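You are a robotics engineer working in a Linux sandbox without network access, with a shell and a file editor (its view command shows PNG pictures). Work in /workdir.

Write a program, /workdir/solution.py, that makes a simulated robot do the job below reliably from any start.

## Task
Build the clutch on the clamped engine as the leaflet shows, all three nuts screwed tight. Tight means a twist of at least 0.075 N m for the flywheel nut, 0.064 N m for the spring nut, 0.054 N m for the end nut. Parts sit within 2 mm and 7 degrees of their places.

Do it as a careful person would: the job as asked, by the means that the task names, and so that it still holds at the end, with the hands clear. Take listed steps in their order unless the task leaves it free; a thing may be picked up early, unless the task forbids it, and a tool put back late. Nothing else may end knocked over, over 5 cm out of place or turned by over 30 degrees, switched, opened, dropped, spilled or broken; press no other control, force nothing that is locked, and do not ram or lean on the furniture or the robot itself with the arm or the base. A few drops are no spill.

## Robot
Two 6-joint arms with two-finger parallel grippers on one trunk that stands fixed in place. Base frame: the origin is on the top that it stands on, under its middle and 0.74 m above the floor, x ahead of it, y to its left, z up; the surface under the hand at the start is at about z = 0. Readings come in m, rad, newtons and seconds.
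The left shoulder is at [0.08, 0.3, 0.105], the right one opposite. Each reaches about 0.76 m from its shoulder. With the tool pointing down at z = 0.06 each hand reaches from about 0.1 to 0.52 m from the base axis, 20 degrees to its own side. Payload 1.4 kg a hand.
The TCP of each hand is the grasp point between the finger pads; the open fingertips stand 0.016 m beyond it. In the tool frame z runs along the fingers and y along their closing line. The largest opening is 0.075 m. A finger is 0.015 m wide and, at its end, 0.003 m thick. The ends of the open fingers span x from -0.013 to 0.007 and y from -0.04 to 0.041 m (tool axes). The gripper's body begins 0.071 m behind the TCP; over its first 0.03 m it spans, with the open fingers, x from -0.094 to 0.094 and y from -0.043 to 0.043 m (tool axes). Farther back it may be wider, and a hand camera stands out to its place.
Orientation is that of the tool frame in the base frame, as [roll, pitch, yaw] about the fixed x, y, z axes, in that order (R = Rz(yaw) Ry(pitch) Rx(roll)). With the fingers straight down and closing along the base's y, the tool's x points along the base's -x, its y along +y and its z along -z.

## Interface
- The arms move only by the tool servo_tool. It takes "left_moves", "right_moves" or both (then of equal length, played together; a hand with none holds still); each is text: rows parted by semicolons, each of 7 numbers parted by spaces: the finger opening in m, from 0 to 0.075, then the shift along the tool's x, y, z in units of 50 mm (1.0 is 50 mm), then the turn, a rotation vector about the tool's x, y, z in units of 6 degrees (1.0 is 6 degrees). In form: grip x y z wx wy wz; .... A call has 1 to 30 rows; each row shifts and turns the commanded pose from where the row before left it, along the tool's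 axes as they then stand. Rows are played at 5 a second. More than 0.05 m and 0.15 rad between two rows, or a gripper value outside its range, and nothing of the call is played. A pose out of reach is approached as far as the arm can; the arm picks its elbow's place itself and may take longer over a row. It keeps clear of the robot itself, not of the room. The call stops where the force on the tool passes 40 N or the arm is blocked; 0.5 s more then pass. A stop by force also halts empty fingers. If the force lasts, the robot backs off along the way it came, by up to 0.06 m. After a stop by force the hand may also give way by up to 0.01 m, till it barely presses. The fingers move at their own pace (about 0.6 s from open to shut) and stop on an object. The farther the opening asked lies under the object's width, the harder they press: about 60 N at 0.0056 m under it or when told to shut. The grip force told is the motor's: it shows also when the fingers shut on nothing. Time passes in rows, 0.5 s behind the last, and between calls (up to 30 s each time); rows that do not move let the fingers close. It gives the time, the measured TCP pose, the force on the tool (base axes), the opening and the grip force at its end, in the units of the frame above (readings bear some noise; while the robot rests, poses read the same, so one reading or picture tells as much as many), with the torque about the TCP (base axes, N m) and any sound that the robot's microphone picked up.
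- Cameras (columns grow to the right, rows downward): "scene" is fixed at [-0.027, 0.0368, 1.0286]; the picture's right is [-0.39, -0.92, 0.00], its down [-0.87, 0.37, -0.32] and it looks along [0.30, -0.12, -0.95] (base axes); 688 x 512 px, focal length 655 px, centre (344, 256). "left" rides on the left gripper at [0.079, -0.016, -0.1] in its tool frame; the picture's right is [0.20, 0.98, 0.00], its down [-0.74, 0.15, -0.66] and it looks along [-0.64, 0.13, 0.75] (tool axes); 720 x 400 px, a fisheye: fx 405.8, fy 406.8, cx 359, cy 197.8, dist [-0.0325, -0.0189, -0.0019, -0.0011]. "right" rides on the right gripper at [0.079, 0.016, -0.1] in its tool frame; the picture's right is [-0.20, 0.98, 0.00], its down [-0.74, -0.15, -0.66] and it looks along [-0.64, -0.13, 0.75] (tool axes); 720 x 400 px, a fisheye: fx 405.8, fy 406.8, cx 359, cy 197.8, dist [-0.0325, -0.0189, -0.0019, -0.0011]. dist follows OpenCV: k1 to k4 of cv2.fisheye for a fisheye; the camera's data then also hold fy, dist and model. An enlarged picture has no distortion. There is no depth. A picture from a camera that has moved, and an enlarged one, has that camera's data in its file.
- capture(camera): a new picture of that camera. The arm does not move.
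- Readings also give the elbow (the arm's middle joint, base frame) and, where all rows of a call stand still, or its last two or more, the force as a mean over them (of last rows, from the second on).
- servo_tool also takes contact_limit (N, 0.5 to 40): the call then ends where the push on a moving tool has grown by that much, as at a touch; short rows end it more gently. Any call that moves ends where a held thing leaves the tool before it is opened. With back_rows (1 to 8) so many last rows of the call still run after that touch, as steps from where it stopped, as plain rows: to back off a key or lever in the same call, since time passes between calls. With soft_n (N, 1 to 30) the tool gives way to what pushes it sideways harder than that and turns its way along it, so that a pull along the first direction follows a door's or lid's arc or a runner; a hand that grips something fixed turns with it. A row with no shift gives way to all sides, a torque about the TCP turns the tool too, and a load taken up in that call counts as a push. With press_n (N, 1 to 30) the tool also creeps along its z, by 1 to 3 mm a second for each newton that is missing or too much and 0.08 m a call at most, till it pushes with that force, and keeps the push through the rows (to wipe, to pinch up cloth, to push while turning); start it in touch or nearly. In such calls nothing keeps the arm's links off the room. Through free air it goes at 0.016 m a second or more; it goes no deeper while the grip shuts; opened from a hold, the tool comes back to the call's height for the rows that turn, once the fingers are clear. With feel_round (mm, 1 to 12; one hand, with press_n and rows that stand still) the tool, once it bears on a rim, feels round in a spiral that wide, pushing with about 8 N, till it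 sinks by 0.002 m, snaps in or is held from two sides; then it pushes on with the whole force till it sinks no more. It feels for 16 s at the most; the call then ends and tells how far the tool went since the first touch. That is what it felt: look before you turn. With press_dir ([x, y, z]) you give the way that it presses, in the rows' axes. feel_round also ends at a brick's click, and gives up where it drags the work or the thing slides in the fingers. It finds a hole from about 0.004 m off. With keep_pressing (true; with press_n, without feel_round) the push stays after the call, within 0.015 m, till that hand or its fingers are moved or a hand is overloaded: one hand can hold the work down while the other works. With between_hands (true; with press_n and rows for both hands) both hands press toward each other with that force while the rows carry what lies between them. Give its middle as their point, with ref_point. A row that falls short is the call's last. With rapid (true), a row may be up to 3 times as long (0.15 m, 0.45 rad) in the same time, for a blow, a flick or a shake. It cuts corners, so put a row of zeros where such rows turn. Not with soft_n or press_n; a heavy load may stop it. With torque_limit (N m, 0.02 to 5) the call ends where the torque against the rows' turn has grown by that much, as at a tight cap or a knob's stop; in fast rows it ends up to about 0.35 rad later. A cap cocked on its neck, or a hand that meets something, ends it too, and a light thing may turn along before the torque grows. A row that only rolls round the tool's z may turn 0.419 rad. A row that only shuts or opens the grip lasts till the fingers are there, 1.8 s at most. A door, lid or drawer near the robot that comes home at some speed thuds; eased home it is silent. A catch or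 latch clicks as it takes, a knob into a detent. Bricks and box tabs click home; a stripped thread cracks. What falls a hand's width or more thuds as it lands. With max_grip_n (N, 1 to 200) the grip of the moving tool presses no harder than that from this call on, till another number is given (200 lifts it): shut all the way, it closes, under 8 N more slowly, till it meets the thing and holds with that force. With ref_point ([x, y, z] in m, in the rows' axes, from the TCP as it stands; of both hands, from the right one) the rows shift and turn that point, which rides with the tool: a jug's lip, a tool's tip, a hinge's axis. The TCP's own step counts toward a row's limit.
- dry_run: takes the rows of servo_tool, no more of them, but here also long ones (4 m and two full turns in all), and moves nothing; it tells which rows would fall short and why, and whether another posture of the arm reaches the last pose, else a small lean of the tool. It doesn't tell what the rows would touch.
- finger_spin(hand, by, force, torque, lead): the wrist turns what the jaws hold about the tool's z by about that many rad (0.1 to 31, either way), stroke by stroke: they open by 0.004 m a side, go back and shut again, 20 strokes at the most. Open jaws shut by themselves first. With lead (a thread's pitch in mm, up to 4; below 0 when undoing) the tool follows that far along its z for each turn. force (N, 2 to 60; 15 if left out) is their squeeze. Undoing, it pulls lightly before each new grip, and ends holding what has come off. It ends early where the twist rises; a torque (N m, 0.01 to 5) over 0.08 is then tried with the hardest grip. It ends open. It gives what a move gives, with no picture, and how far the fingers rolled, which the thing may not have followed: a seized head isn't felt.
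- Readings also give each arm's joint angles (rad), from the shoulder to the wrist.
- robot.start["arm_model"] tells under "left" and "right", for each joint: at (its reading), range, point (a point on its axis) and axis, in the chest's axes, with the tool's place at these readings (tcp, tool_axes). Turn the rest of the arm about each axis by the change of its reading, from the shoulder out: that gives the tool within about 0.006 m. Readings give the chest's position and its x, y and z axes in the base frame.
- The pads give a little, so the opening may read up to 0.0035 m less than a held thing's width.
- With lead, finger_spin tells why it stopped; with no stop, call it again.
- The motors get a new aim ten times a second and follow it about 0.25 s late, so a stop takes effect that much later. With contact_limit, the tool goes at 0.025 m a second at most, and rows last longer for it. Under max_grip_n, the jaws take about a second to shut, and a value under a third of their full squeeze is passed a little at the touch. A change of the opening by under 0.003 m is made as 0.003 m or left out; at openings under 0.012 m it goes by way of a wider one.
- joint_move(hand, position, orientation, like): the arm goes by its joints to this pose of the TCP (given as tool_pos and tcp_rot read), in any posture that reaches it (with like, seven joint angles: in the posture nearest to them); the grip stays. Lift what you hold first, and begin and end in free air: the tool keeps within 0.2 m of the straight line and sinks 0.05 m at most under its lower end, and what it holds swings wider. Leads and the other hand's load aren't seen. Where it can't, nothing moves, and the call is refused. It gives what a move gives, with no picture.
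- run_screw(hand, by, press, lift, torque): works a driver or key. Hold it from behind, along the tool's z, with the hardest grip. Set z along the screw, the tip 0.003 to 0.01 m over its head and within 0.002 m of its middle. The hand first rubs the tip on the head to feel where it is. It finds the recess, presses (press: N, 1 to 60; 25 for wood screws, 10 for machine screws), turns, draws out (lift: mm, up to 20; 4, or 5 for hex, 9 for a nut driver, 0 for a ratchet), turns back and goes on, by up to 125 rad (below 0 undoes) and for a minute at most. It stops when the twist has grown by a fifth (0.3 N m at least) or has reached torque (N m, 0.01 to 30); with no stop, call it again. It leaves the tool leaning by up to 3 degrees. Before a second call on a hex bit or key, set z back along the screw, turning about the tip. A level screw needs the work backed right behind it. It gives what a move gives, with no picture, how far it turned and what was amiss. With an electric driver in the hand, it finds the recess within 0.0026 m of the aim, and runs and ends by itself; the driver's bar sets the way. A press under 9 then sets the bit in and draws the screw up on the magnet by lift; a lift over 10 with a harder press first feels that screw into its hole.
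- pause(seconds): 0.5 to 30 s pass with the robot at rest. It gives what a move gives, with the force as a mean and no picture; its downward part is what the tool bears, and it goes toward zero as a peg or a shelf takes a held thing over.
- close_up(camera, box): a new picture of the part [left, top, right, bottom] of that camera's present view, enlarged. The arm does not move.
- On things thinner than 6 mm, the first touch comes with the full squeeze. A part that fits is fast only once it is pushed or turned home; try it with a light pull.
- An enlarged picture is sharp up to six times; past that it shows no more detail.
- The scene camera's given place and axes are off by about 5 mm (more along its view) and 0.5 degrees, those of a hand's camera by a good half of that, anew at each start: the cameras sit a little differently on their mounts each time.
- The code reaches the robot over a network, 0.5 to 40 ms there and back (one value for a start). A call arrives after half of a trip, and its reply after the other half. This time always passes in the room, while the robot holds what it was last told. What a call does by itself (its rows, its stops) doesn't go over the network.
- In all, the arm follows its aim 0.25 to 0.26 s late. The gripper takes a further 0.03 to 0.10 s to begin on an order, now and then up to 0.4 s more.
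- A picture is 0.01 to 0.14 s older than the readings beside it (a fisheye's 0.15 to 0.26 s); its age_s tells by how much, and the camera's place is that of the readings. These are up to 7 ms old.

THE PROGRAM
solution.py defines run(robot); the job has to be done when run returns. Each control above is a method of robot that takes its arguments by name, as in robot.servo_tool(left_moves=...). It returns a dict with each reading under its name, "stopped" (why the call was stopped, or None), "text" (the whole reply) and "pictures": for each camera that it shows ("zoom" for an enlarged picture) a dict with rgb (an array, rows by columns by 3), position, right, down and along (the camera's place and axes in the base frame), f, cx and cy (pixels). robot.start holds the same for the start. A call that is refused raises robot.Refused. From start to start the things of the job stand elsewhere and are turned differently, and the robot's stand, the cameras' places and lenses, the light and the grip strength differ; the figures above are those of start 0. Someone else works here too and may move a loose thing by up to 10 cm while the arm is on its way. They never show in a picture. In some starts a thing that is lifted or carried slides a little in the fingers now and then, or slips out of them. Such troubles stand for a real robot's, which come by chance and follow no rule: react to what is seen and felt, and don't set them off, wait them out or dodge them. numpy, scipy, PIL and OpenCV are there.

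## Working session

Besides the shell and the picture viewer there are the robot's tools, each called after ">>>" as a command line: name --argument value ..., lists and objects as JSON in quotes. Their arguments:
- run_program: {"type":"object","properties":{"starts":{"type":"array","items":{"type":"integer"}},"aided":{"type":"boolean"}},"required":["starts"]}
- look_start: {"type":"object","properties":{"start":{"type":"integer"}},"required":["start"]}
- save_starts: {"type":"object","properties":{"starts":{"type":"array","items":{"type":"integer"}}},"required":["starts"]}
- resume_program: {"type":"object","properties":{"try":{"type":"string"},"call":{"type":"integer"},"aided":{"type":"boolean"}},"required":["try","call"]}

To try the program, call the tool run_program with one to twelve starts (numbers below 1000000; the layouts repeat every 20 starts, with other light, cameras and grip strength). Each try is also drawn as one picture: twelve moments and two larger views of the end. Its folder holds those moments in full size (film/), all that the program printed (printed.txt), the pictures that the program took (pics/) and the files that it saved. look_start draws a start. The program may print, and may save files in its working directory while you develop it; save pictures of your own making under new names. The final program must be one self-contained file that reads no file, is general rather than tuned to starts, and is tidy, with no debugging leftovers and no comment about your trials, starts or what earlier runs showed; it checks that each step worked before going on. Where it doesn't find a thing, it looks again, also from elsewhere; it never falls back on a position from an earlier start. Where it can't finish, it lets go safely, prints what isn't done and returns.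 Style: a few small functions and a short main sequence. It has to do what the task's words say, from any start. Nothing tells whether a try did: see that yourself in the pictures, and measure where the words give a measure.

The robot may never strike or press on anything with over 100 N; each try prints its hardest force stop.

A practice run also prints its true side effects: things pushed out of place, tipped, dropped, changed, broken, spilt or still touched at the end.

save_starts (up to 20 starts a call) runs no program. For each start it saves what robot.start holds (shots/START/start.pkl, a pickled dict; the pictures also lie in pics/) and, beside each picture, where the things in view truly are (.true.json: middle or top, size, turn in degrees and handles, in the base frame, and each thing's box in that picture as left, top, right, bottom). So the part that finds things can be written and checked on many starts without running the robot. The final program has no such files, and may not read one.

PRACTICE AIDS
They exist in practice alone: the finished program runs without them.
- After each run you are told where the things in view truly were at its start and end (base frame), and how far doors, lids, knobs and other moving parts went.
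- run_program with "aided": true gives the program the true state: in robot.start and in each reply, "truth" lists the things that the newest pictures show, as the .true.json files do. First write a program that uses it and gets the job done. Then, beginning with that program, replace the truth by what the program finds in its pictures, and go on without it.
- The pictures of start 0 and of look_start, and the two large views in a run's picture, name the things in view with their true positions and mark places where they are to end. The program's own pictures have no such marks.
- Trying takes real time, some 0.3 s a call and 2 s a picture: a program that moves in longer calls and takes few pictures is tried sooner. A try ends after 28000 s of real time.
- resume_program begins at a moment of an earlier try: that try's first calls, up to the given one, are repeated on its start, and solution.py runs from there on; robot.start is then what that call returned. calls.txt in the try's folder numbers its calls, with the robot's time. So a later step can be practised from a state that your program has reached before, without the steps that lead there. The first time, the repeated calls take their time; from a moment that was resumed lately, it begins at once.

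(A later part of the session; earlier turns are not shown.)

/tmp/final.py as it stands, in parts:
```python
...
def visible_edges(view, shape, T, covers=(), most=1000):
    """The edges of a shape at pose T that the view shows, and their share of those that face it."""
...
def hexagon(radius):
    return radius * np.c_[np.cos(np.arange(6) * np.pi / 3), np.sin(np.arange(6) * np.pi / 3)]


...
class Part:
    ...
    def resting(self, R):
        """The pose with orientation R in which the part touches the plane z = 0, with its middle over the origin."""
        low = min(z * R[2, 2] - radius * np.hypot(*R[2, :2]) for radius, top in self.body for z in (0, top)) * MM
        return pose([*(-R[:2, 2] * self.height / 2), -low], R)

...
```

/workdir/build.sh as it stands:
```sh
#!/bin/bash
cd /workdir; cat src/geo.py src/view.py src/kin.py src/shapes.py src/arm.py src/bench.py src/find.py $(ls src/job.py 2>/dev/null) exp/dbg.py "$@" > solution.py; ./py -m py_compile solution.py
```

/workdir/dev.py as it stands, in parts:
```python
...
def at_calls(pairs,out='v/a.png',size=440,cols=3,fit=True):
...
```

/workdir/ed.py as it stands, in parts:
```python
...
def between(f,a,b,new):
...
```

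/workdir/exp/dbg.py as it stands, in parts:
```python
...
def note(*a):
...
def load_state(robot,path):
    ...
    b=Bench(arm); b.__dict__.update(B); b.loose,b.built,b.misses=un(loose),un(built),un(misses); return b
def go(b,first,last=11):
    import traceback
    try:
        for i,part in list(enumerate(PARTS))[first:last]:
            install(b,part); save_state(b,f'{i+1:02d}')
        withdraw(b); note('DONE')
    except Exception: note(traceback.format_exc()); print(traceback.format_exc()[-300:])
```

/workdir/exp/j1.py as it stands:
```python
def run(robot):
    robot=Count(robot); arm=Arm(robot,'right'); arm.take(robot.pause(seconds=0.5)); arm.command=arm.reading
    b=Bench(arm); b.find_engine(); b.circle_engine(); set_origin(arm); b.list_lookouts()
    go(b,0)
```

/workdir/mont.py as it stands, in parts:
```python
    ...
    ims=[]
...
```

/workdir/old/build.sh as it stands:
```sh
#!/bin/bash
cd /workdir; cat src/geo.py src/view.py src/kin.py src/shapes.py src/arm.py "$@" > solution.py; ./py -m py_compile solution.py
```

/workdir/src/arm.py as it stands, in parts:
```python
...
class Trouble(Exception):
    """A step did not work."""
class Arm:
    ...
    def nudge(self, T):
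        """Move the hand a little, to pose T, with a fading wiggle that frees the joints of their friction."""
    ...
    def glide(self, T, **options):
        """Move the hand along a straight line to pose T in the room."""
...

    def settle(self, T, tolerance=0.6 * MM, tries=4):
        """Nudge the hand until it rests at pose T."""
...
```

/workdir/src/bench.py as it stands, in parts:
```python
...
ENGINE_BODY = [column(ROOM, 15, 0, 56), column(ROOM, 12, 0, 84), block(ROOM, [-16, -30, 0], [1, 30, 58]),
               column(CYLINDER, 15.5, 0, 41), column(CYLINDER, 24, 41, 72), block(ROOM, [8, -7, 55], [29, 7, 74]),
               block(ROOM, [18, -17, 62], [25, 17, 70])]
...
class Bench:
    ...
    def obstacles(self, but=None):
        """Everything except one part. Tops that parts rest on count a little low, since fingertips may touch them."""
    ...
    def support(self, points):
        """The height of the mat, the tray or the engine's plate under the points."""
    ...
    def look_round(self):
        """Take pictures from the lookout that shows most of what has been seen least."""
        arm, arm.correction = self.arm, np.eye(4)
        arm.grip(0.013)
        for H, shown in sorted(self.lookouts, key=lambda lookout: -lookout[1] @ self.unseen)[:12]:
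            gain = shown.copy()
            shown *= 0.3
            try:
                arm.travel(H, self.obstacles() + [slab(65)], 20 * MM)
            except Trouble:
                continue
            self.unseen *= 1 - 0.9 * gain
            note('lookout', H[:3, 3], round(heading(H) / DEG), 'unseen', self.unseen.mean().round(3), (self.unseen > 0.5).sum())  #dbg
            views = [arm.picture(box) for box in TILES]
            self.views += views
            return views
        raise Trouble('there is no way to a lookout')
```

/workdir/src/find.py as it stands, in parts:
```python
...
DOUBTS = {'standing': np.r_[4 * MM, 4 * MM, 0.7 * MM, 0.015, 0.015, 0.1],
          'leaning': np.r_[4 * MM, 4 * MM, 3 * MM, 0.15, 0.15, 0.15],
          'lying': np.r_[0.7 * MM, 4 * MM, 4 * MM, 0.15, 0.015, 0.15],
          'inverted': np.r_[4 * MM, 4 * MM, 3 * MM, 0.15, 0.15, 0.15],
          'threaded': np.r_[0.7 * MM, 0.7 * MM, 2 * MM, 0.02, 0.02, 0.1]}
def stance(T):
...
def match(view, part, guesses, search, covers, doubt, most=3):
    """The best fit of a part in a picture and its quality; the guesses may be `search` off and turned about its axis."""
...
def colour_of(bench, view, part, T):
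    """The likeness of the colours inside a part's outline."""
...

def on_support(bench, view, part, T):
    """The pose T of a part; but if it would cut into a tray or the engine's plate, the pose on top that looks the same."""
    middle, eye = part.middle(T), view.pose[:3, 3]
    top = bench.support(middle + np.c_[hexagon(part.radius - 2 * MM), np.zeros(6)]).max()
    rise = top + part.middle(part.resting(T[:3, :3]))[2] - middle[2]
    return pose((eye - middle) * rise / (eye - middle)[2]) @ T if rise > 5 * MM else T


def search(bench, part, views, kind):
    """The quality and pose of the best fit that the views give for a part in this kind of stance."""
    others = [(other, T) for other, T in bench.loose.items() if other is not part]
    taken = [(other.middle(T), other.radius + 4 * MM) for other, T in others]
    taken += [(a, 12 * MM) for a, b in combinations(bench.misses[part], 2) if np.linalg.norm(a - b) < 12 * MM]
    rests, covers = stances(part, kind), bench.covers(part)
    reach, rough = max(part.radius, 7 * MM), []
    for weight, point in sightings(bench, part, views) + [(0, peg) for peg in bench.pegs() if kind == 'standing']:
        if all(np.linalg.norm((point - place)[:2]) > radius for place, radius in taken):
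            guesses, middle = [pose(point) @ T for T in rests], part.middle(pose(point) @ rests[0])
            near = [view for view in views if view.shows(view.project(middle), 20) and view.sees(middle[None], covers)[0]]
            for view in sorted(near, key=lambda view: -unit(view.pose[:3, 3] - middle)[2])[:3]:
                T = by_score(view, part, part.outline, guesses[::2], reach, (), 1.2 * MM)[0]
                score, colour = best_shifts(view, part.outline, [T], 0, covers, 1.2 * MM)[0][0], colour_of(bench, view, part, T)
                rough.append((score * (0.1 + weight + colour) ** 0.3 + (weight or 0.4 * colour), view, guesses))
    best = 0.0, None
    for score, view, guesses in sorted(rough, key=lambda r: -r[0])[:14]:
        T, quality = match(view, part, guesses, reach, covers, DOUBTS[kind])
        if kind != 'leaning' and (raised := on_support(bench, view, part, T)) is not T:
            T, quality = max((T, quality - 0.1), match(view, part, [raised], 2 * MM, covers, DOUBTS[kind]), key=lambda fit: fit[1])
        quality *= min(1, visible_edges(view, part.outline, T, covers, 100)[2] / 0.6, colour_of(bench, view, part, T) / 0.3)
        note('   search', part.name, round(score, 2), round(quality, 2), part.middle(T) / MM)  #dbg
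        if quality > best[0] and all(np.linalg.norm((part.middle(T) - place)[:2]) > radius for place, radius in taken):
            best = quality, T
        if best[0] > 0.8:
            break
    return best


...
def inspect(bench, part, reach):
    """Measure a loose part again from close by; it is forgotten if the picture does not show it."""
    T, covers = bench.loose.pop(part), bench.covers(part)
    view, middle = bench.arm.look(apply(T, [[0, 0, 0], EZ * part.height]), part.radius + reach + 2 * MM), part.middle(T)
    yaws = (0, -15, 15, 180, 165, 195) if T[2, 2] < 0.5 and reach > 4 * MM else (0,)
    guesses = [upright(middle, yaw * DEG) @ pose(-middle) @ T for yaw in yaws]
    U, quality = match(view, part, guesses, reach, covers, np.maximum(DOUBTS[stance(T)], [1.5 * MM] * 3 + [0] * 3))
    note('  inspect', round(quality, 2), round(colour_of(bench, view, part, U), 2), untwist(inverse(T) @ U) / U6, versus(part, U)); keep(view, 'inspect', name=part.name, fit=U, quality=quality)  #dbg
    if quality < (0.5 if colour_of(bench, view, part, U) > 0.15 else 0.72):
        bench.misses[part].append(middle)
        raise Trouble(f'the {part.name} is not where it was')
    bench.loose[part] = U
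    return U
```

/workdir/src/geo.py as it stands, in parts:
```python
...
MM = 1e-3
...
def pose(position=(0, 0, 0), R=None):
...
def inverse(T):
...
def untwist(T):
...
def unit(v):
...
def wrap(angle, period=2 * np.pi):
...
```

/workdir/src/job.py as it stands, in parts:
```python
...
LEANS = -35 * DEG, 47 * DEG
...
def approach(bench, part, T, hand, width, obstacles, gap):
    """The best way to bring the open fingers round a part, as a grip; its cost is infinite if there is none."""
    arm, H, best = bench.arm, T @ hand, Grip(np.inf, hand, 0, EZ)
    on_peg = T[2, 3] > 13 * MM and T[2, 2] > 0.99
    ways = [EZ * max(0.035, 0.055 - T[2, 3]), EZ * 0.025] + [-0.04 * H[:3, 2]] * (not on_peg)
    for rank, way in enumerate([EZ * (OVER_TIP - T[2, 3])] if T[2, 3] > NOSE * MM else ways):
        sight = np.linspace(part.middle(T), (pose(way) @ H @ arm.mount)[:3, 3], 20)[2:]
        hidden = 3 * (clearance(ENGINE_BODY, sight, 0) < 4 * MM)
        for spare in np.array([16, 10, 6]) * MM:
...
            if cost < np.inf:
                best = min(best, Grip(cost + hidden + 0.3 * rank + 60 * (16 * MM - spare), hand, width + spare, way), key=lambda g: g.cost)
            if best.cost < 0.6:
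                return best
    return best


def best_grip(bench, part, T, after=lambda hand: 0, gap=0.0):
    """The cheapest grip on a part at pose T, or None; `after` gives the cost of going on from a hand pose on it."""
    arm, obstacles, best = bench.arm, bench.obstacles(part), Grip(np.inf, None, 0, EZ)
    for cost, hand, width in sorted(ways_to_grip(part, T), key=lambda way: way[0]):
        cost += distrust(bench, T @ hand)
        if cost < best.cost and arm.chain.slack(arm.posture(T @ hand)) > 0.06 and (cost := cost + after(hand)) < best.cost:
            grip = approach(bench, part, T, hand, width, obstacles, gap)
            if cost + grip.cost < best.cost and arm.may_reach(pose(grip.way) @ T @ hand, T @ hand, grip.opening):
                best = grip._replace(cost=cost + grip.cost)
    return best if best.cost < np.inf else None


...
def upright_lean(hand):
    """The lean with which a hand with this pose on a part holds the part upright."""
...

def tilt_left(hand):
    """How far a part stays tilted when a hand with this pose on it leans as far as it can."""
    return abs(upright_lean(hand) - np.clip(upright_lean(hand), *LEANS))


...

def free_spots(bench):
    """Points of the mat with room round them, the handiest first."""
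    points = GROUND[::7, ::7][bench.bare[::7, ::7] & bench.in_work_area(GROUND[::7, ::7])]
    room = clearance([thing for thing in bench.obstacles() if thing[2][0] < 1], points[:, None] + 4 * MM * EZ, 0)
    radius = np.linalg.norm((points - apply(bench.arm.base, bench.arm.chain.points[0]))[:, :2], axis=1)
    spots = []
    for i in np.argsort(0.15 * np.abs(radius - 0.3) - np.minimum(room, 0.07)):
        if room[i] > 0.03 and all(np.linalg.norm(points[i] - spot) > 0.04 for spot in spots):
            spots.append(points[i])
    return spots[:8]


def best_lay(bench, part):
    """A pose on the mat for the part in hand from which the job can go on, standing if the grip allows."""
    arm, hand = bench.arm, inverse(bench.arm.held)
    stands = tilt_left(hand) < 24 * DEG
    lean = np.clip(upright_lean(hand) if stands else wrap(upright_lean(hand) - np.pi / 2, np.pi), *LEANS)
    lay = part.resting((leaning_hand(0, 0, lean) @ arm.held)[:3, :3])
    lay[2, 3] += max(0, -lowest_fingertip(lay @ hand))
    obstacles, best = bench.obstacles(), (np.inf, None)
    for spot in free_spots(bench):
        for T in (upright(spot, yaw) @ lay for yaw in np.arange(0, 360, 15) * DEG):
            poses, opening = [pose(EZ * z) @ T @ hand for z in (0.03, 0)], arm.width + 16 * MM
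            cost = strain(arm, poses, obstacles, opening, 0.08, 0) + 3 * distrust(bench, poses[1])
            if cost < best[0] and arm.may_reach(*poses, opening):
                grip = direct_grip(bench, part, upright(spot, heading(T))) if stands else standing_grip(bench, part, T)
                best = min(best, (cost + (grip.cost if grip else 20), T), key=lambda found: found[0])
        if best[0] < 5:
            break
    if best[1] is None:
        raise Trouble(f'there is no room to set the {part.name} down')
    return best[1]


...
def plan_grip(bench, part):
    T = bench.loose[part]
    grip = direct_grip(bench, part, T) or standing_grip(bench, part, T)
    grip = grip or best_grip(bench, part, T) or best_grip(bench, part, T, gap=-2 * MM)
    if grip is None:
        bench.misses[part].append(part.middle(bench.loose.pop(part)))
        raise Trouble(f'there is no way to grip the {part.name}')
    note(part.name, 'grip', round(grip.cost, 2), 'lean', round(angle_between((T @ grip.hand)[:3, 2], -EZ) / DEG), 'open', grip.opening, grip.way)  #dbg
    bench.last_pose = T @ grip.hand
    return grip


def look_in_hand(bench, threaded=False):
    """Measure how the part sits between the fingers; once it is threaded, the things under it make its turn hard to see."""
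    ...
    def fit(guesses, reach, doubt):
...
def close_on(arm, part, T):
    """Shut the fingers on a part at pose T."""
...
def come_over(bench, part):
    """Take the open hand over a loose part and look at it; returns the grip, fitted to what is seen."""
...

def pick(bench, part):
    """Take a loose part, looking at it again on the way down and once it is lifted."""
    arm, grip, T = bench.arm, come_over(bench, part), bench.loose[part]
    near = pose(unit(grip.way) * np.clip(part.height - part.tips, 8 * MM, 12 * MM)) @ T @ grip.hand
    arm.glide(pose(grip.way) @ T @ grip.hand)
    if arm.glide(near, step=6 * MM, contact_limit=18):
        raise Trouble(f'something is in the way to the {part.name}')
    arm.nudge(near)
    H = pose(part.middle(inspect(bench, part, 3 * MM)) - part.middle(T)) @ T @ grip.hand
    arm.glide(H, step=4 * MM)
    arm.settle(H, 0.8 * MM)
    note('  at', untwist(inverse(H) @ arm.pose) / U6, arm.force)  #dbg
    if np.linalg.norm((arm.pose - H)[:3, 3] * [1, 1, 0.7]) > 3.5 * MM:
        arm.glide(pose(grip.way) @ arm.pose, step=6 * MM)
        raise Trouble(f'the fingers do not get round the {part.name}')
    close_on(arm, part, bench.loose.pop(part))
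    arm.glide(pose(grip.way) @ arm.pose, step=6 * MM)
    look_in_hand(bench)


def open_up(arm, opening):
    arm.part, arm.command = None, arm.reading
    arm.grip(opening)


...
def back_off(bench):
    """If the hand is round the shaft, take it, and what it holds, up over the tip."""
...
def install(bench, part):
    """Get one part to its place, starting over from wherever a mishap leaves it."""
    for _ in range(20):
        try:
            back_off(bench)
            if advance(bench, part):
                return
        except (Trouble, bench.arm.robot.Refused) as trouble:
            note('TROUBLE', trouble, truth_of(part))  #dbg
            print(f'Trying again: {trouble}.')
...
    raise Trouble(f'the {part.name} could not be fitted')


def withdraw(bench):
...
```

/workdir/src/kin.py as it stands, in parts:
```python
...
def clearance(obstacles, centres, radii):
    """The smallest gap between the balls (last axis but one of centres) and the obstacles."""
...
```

```bash
cd /workdir; awk '/STATE 07/{f=1} f' runs/048_start153/log.txt | grep -v '  search\|lookout\|engine\|stroke\|chart' | grep -v 'found \(end\|large\|small\)' | cut -c1-150 | head -24; grep 'found two' runs/048_start153/log.txt | head -3; echo; awk '/STATE 02/{f=1} /STATE 03/{f=0} f' runs/048_start132/log.txt | grep -v '  search\|lookout\|engine\|stroke\|chart\| off ' | grep -v 'found [^f]' | cut -c1-140 | head -48
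```

```text
[651 1241] STATE 07 call 651 real 1056 cpu 119
[706 1325] found two-speed clutch bell standing 0.94 [42.22 54.97 24.45] <err 3.2 1.0 -4.5 yaw 4 z8 t0>
[706 1325] two-speed clutch bell grip 1.45 lean 10 open 0.048 [0.   0.   0.05]
[710 1355]   inspect 0.85 0.32 [-3.11 -1.1   4.98  0.23 -1.07 -4.51] <err -0.1 -0.3 0.5 yaw -0 z8 t0>
[714 1360]   inspect 0.11 0.0 [  0.73   0.27  -0.03  -0.07   0.02 -34.2 ] <err 0.6 -0.1 0.5 yaw 26 z8 t0>
[714 1360] TROUBLE the two-speed clutch bell is not where it was <z8 y-2 t0>
[844 1731] TROUBLE the two-speed clutch bell was not found <z131 y60 t5>
[968 2101] TROUBLE the two-speed clutch bell was not found <z130 y-161 t5>
[1092 2491] TROUBLE the two-speed clutch bell was not found <z99 y170 t10>
[1213 2866] TROUBLE the two-speed clutch bell was not found <z132 y-149 t4>
[1339 3251] TROUBLE the two-speed clutch bell was not found <z99 y118 t10>
[1459 3599] TROUBLE the two-speed clutch bell was not found <z131 y58 t5>
[1579 3979] TROUBLE the two-speed clutch bell was not found <z162 y38 t5>
[1695 4345] TROUBLE the two-speed clutch bell was not found <z134 y-108 t4>
[1814 4709] found two-speed clutch bell standing 0.58 [30.56 85.54 29.44] <err -16.4 238.5 -124.6 yaw -18 z132 t4>
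[1814 4709] found two-speed clutch bell leaning 0.61 [32.65 84.66 31.54] <err -14.4 237.7 -122.5 yaw 28 z132 t4>
[1814 4709] found two-speed clutch bell lying 0.67 [100.02 328.24  13.93] <err 53.0 481.2 -140.1 yaw 29 z132 t4>
[1814 4709] two-speed clutch bell grip 5.44 lean 38 open 0.038 [0.   0.   0.04]
[1818 4750]   inspect 0.13 0.76 [-11.13  -9.49  56.54 159.32  35.68  34.33] <err 137.2 449.9 1.5 yaw 19 z-12 t100>
[1818 4750] TROUBLE the two-speed clutch bell is not where it was <z-12 y59 t100>
[1886 4873] found two-speed clutch bell lying 0.87 [ -43.37 -100.6    14.28] <err 0.6 1.4 0.3 yaw 1 z-12 t100>
[1887 4873] two-speed clutch bell grip 0.1 lean 0 open 0.048 [0.   0.   0.04]
[1891 4902]   inspect 0.81 0.72 [ 1.18 -1.38 -0.52  0.42  0.4  -0.36] <err -0.5 -0.4 0.2 yaw 0 z-12 t100>
[1895 4906]   inspect 0.81 0.64 [ 0.11  0.03 -0.16 -0.12  0.06  0.23] <err -0.7 -0.3 0.1 yaw 0 z-12 t100>
[706 1325] found two-speed clutch bell standing 0.94 [42.22 54.97 24.45] <err 3.2 1.0 -4.5 yaw 4 z8 t0>
[1814 4709] found two-speed clutch bell standing 0.58 [30.56 85.54 29.44] <err -16.4 238.5 -124.6 yaw -18 z132 t4>
[1814 4709] found two-speed clutch bell leaning 0.61 [32.65 84.66 31.54] <err -14.4 237.7 -122.5 yaw 28 z132 t4>

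[136 206] STATE 02 call 136 real 270 cpu 32
[141 210] flywheel nut grip 5.26 lean 39 open 0.02 [0.   0.   0.04]
[148 227]   inspect 0.95 0.84 [-5.19  0.45 -0.23 -0.48 -0.34 -1.35] <err -1.0 -0.3 4.6 yaw 4 z6 t94>
[152 232]   inspect 0.96 0.83 [-1.94  1.47  0.52  0.3  -0.48  3.72] <err -3.0 -0.7 6.2 yaw 3 z6 t94>
[154 235]   at [ 0.19 -0.6  -0.38  0.05  0.16  0.12] [ 2.1 -2.   1.4]
[157 239] TROUBLE the flywheel nut is no longer in the fingers <z6 y-164 t94>
[208 302] found flywheel nut lying 0.9 [-27.88   6.06  14.81] <err 1.1 0.1 -0.2 yaw 4 z6 t94>
[211 302] flywheel nut grip 8.23 lean 39 open 0.02 [0.   0.   0.04]
[226 332]   STOP None right hand out of reach, approached as far as the arm can: row 12 (row 12: the arm can't take that pose from this post
[238 347]   inspect 0.95 0.89 [-5.01  0.83  0.55 -0.15  0.09 -1.12] <err -1.1 -0.3 4.4 yaw 4 z6 t94>
[242 352]   inspect 0.91 0.87 [-2.04  1.43 -0.14 -0.13  0.8   3.54] <err -2.7 -1.3 5.8 yaw -2 z6 t94>
[244 354]   at [-0.09 -0.28  0.07 -0.1   0.17 -0.06] [ 0.4  2.  -0.8]
[247 360] TROUBLE the flywheel nut is no longer in the fingers <z6 y-164 t94>
[310 444] found flywheel nut lying 0.8 [-28.4    4.96  14.61] <err -0.4 -1.0 -0.4 yaw 6 z6 t94>
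[312 444] flywheel nut grip 10.1 lean 39 open 0.02 [0.   0.   0.04]
[320 479]   inspect 0.94 0.91 [-5.24 -0.72  1.53 -0.65  0.44 -1.31] <err -1.8 0.1 4.7 yaw 5 z6 t94>
[324 484]   inspect 0.96 0.94 [ 1.29  0.32 -0.48 -0.21  0.91  2.63] <err -1.5 -0.3 3.3 yaw -1 z6 t94>
[328 490]   at [-0.02  0.23  0.17 -0.09  0.11 -0.12] [-0.2 -0.9  0.1]
[331 495] TROUBLE the flywheel nut is no longer in the fingers <z6 y35 t94>
[392 580] found flywheel nut lying 0.84 [-24.34  -2.23  15.56] <err 0.7 -2.2 0.6 yaw -20 z6 t94>
[394 580] flywheel nut grip 11.62 lean 44 open 0.02 [0.   0.   0.04]
[400 620]   inspect 0.96 0.71 [-0.47 -0.34  1.89 -0.25  0.74  1.73] <err -0.1 -0.4 0.8 yaw -21 z6 t94>
[404 625]   inspect 0.98 0.76 [-0.34 -0.12  1.28  0.22 -0.97  0.12] <err -0.7 0.7 1.2 yaw -20 z6 t94>
[409 633]   at [ 1.36 -0.84 -0.37  0.42  0.49 -0.36] [-1.8 -1.9  3.9]
[413 638]   held 0.88 [-4.25  0.12 -0.07 -0.73 -1.31 12.65] y 1.32 0.011 <err -3.2 -0.4 5.0 yaw -14 z37 t93>
[413 638] lay [-146.    168.     10.17] tilt 14
[419 656]   down [ 3.75  1.12  4.31  0.37 -1.71  0.35] [-0.73 -1.82  4.66]
[422 660]   inspect 0.83 0.05 [ 7.98  1.58  2.7   0.54  0.65 -5.32] <err -1.6 0.1 2.4 yaw -0 z0 t0>
[422 660] flywheel nut grip 0.66 lean 9 open 0.028 [0.   0.   0.05]
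[425 667]   inspect 0.9 0.95 [ 2.14  0.39 -0.66 -0.43 -0.93 -0.94] <err -1.3 2.2 1.8 yaw -1 z0 t0>
[429 672]   inspect 0.88 0.2 [-0.42  0.31 -0.2   0.44  0.74  1.02] <err -1.6 2.0 1.6 yaw -0 z0 t0>
[433 678]   at [ 0.2   0.29  0.34 -0.03  0.05  0.13] [-0.2  1.3  1. ]
[437 684]   held 0.81 [-0.3   0.55  0.9   0.13 -1.23  0.24] y 0.29 0.011 <err -1.0 1.0 2.1 yaw 1 z50 t1>
[441 692]   held 0.86 [-0.12 -0.02  0.12  0.09 -0.   -1.2 ] y 0.26 0.011 <err 0.5 -0.7 0.8 yaw -1 z147 t1>
[446 697]   pressed 0.0 138.9 138.8 [0.3 0.2 2.1] <err 0.2 0.0 0.5 yaw -0 z138 t1> at [ 0.13 -0.05]
[447 700]   pressed 0.0 98.8 99.8 [1.1 0.6 3.1] <err -0.3 -0.1 0.5 yaw -0 z99 t0> at [-0.33  0.12]
[451 703]   on shaft flywheel nut 0 0.97 0.24 [ 0.27  0.13 99.34 -0.04 -0.1  30.2 ] z 99.6 <err 0.0 0.0 0.4 yaw 0 z99 t0>
[533 946]   STOP stopped in row 9 (right hand): the torque grew by the amount asked; the commanded pose is now the measured one right joints
[539 955]   STOP stopped in row 3 (right hand): the torque grew by the amount asked; the commanded pose is now the measured one right joints
[543 960]   on shaft flywheel nut 0 0.95 0.51 [ 0.14 -0.17 94.84 -0.1  -0.19 30.64] z 94.9 <err 0.0 0.0 0.6 yaw 1 z94 t0>
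[545 960]   key blue flywheel True 0.67 0.55 [ 0.47 -0.52 86.07] change 0 <err 0.0 1.0 -0.1 yaw 0 z86 t0>
```

```bash
cd /workdir; ./py - <<'EOF'
from dev import *
at_calls([('048_start153',[710,714]),('048_start132',[148,152,324,404])],size=380,cols=3)
EOF
```

```text
(no output)
```

View /workdir/v/a.png

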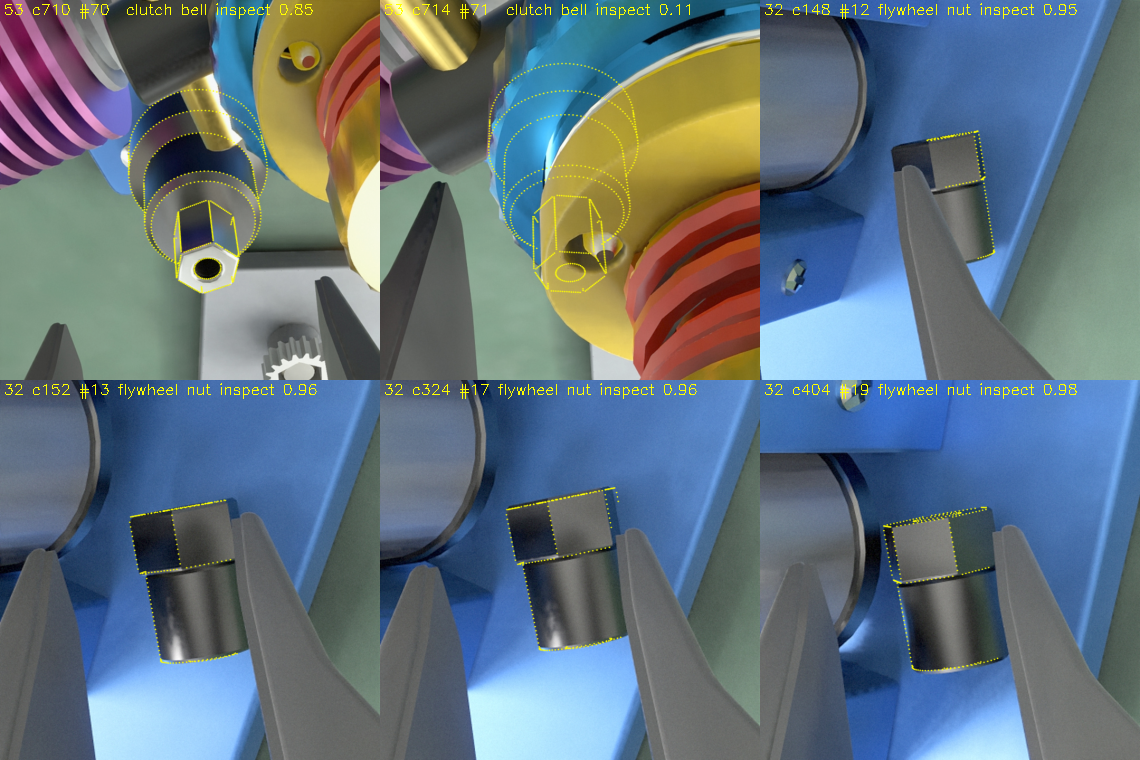

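```bash
cd /workdir; cat > /tmp/e.py <<'EOF'
import sys; sys.path.insert(0,'/workdir'); from ed import *
between('src/find.py','def on_support(','def search(','''def gap_below(bench, part, T):
    """How far a part at pose T would float over the mat, the tray or the engine's plate."""
    middle = part.middle(T)
    top = bench.support(middle + np.c_[hexagon(part.radius - 2 * MM), np.zeros(6)]).max()
    return middle[2] - top - part.middle(part.resting(T[:3, :3]))[2]


def lowered(view, part, T, drop):
    """The pose that lies lower than T by so much on the same line of sight."""
    sight = part.middle(T) - view.pose[:3, 3]
    return pose(-sight * drop / sight[2]) @ T


''')
sub('src/find.py','''        if kind != 'leaning' and (raised := on_support(bench, view, part, T)) is not T:
            T, quality = max((T, quality - 0.1), match(view, part, [raised], 2 * MM, covers, DOUBTS[kind]), key=lambda fit: fit[1])
''','''        if kind != 'leaning' and (gap := gap_below(bench, part, T)) < -5 * MM:
            on_top = match(view, part, [lowered(view, part, T, gap)], 2 * MM, covers, DOUBTS[kind])
            T, quality = max((T, quality - 0.1), on_top, key=lambda fit: fit[1])
''')
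sub('src/find.py','''    if quality < (0.5 if colour_of(bench, view, part, U) > 0.15 else 0.72):
        bench.misses[part].append(middle)
        raise Trouble(f'the {part.name} is not where it was')
''','''    if visible_edges(view, part.outline, T, covers)[2] < 0.25:
        U = T
    elif quality < (0.5 if colour_of(bench, view, part, U) > 0.15 else 0.72):
        bench.misses[part].append(middle)
        raise Trouble(f'the {part.name} is not where it was')
    elif stance(U) == 'lying' and 1.5 * MM < (gap := gap_below(bench, part, U)) < 7 * MM:
        U = lowered(view, part, U, gap - 1.5 * MM)
''')
sub('src/find.py','it is forgotten if the picture does not show it','it is forgotten if the picture should show it and does not')
sub('src/bench.py','''        arm.grip(0.013)
        for H, shown''','''        for H, shown''')
sub('src/bench.py','''            self.unseen *= 1 - 0.9 * gain
''','''            if arm.opening != 0.013:
                arm.grip(0.013)
            self.unseen *= 1 - 0.9 * gain
''')
sub('src/job.py','''        sight = np.linspace(part.middle(T), (pose(way) @ H @ arm.mount)[:3, 3], 20)[2:]
        hidden = 3 * (clearance(ENGINE_BODY, sight, 0) < 4 * MM)
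''','''        sights = [np.linspace(part.middle(T), (pose(way * s) @ H @ arm.mount)[:3, 3], 20)[2:] for s in (1, 0.25)]
        hidden = (clearance(stack, np.array(sights), 0) < 4 * MM) @ [3, 2]
''')
sub('src/job.py','''    on_peg = T[2, 3] > 13 * MM and T[2, 2] > 0.99
''','''    on_peg = T[2, 3] > 13 * MM and T[2, 2] > 0.99
    stack = ENGINE_BODY + [thing for other, U in bench.built.items() for thing in other.obstacles(U)]
''')
between('src/job.py','def pick(','def open_up(','''def reach_round(bench, part, grip):
    """Lower the open fingers round a loose part, looking at it again on the way."""
    arm, T = bench.arm, bench.loose[part]
    near = pose(unit(grip.way) * np.clip(part.height - part.tips, 8 * MM, 12 * MM)) @ T @ grip.hand
    arm.glide(pose(grip.way) @ T @ grip.hand)
    if arm.glide(near, step=6 * MM, contact_limit=18):
        raise Trouble(f'something is in the way to the {part.name}')
    arm.nudge(near)
    H = pose(part.middle(inspect(bench, part, 3 * MM)) - part.middle(T)) @ T @ grip.hand
    arm.glide(H, step=4 * MM)
    arm.settle(H, 0.8 * MM)
    note('  at', untwist(inverse(H) @ arm.pose) / U6, arm.force)  #dbg
    if np.linalg.norm((arm.pose - H)[:3, 3] * [1, 1, 0.7]) > 3.5 * MM:
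        raise Trouble(f'the fingers do not get round the {part.name}')


def pick(bench, part):
    """Take a loose part, lift it and see how it is held."""
    arm, grip = bench.arm, come_over(bench, part)
    above = pose(grip.way) @ bench.loose[part] @ grip.hand
    try:
        reach_round(bench, part, grip)
        close_on(arm, part, bench.loose.pop(part))
    except Trouble:
        open_up(arm, grip.opening)
        arm.glide(above, step=6 * MM)
        raise
    arm.glide(pose(grip.way) @ arm.pose, step=6 * MM)
    look_in_hand(bench)


''')
sub('src/job.py','''    grip = grip or best_grip(bench, part, T) or best_grip(bench, part, T, gap=-2 * MM)
''','''    grip = grip or laying_grip(bench, part, T, 0) or laying_grip(bench, part, T, -2 * MM)
''')
sub('src/job.py','after=lambda hand: 0, gap=0.0):','after, gap=0.0):')
sub('src/job.py','''def tilt_left(hand):
    """How far a part stays tilted when a hand with this pose on it leans as far as it can."""
    return abs(upright_lean(hand) - np.clip(upright_lean(hand), *LEANS))
''','''def lying_lean(hand):
    """The lean with which a hand with this pose on a part holds the part on its side."""
    return wrap(upright_lean(hand) - np.pi / 2, np.pi)


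def tilt_left(hand, lean=upright_lean):
    """How far a part stays tilted when a hand with this pose on it leans as far as it can."""
    return abs(lean(hand) - np.clip(lean(hand), *LEANS))
''')
sub('src/job.py','''def free_spots(''','''def laying_grip(bench, part, T, gap):
    """A grip with which a part can at least be laid on the mat, or None."""
    return best_grip(bench, part, T, lambda hand: 8 * min(tilt_left(hand), tilt_left(hand, lying_lean)), gap)


def free_spots(''')
sub('src/job.py','upright_lean(hand) if stands else wrap(upright_lean(hand) - np.pi / 2, np.pi)','upright_lean(hand) if stands else lying_lean(hand)')
sub('src/job.py','''    for _ in range(20):
        try:
            back_off(bench)
            if advance''','''    deadline = bench.arm.reply['t'] + 1800
    for _ in range(20):
        try:
            back_off(bench)
            if advance''')
sub('src/job.py','''            bench.failed_poses.append(bench.last_pose)
''','''            bench.failed_poses.append(bench.last_pose)
        if bench.arm.reply['t'] > deadline:
            break
''')
EOF
./py /tmp/e.py; cat > exp/r2.py <<'EOF'
def run(robot):
    b=load_state(robot,'/workdir/runs/048_start153/state_07.pkl'); go(b,7,8)
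EOF
sed -i 's/^def go(b,first,last=11):/def go(b,first,last=11):/' exp/dbg.py; ./build.sh exp/r2.py; grep -n "^def approach" -A20 src/job.py | head -24
```

```text
68:def approach(bench, part, T, hand, width, obstacles, gap):
69-    """The best way to bring the open fingers round a part, as a grip; its cost is infinite if there is none."""
70-    arm, H, best = bench.arm, T @ hand, Grip(np.inf, hand, 0, EZ)
71-    on_peg = T[2, 3] > 13 * MM and T[2, 2] > 0.99
72-    stack = ENGINE_BODY + [thing for other, U in bench.built.items() for thing in other.obstacles(U)]
73-    ways = [EZ * max(0.035, 0.055 - T[2, 3]), EZ * 0.025] + [-0.04 * H[:3, 2]] * (not on_peg)
74-    for rank, way in enumerate([EZ * (OVER_TIP - T[2, 3])] if T[2, 3] > NOSE * MM else ways):
75-        sights = [np.linspace(part.middle(T), (pose(way * s) @ H @ arm.mount)[:3, 3], 20)[2:] for s in (1, 0.25)]
76-        hidden = (clearance(stack, np.array(sights), 0) < 4 * MM) @ [3, 2]
77-        for spare in np.array([16, 10, 6]) * MM:
78-            cost = strain(arm, [pose(way * s) @ H for s in (0, 0.3, 0.65, 1)], obstacles, width + spare, 0.06, gap)
79-            if cost < np.inf:
80-                best = min(best, Grip(cost + hidden + 0.3 * rank + 60 * (16 * MM - spare), hand, width + spare, way), key=lambda g: g.cost)
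81-            if best.cost < 0.6:
82-                return best
83-    return best
84-
85-
86-def best_grip(bench, part, T, after, gap=0.0):
87-    """The cheapest grip on a part at pose T, or None; `after` gives the cost of going on from a hand pose on it."""
88-    arm, obstacles, best = bench.arm, bench.obstacles(part), Grip(np.inf, None, 0, EZ)
```

>>> resume_program --try "048_start153" --call 651 --aided true

```text
start 153: the program ran to its end; ended at 1392 s after 85 calls; force stops 0; side effects: none; picture: runs/049_start153/film.png
truly, at the start (base frame, m): brass collet middle [0.303, 0.084, 0.021], turned -90.0 degrees; blue flywheel middle [0.408, -0.404, 0.008], turned 88.0 degrees; pressure plate middle [0.281, 0.037, 0.019], turned -15.0 degrees; yellow clutch shoe middle [0.203, -0.276, 0.02], turned 25.0 degrees; clutch spring middle [0.099, -0.022, 0.005], turned 138.0 degrees; two-speed clutch bell middle [0.374, -0.076, 0.029], turned -2.0 degrees; large pinion middle [0.302, -0.294, 0.021], turned 124.0 degrees; small pinion middle [0.372, -0.005, 0.021], turned 135.0 degrees; flywheel nut middle [0.343, -0.206, 0.007], turned -92.0 degrees; spring nut middle [0.253, -0.285, 0.021], turned -101.0 degrees; end nut middle [0.348, 0.064, 0.022], turned -115.0 degrees; thin spring collar middle [0.379, 0.288, 0.013], turned -90.0 degrees; thick spring collar middle [0.427, 0.288, 0.016], turned -90.0 degrees; short coil spring middle [0.379, 0.238, 0.032], turned 120.0 degrees; long coil spring middle [0.427, 0.238, 0.034], turned -20.0 degrees; spring cup middle [0.379, 0.338, 0.015], turned -90.0 degrees
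truly, at the end (base frame, m): brass collet middle [0.335, -0.13, 0.088], turned -125.0 degrees; blue flywheel middle [0.335, -0.13, 0.094], turned 141.0 degrees; pressure plate middle [0.335, -0.13, 0.095], turned -37.0 degrees; two-speed clutch bell middle [0.335, -0.13, 0.117], turned -59.0 degrees; large pinion middle [0.302, -0.294, 0.021], turned 124.0 degrees; small pinion middle [0.372, -0.004, 0.021], turned 135.0 degrees; end nut middle [0.348, 0.064, 0.022], turned -115.0 degrees; thick spring collar middle [0.427, 0.288, 0.016], turned -90.0 degrees; thin spring collar middle [0.379, 0.288, 0.013], turned -90.0 degrees; short coil spring middle [0.379, 0.238, 0.032], turned 120.0 degrees; long coil spring middle [0.427, 0.238, 0.034], turned -20.0 degrees; spring cup middle [0.379, 0.338, 0.015], turned -90.0 degrees; spring cup middle [0.427, 0.338, 0.015], turned -90.0 degrees; spring board middle [0.355, 0.288, 0.011], turned -90.0 degrees; thin spring collar middle [0.331, 0.288, 0.013], turned -90.0 degrees; short coil spring middle [0.331, 0.238, 0.032], turned 50.0 degrees
```

```bash
cd /workdir; cat > /tmp/e.py <<'EOF'
import sys; sys.path.insert(0,'/workdir'); from ed import *
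sub('src/job.py','''        close_on(arm, part, bench.loose.pop(part))
    except Trouble:
        open_up(arm, grip.opening)
        arm.glide(above, step=6 * MM)
        raise
''','''    except Trouble:
        arm.glide(above, step=6 * MM)
        raise
    close_on(arm, part, bench.loose.pop(part))
''')
EOF
./py /tmp/e.py; ./build.sh exp/j1.py; grep -h 'pull' runs/04[58]*/log.txt | cut -c1-90; grep -h ' key ' runs/04[58]*/log.txt | awk '{print $(NF-2)}' | sort -n | uniq -c | tr '\n' ' '
```

```text
[666 1254]   pull 0.2 [-2.2 -2.2 -6.8] <z144 y-119 t0>
[699 1294]   pull 0.3 [-4.5 -4.  -8. ] <z144 y-121 t0>
[815 1494]   pull 0.5 [-1.  -1.4 -5.7] <z144 y-135 t0>
[914 1673]   pull 0.1 [-1.1 -3.1 -7.9] <z144 y-121 t0>
[814 1532]   pull 0.4 [-2.1 -1.3 -6. ] <z144 y-145 t0>
[774 1389]   pull 0.4 [-2.4 -2.4 -5.6] <z144 y-128 t0>
[942 1620]   pull 0.7 [-2.5 -1.8 -6.6] <z144 y-135 t0>
[706 1272]   pull 0.4 [-3.9 -1.8 -8.2] <z144 y-145 t0>
[679 1226]   pull 0.4 [-1.9 -0.5 -5.5] <z144 y-147 t0>
[690 1184]   pull 0.3 [-0.5 -2.  -5.1] <z144 y-141 t0>
[836 1421]   pull 0.2 [-4.8 -5.4 -8.5] <z144 y-120 t0>
[804 1382]   pull 0.2 [-1.4 -1.2 -7.1] <z144 y-132 t0>
      2 -3       7 -2       4 -1       6 0       5 1       2 2       1 3       2 4 
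```

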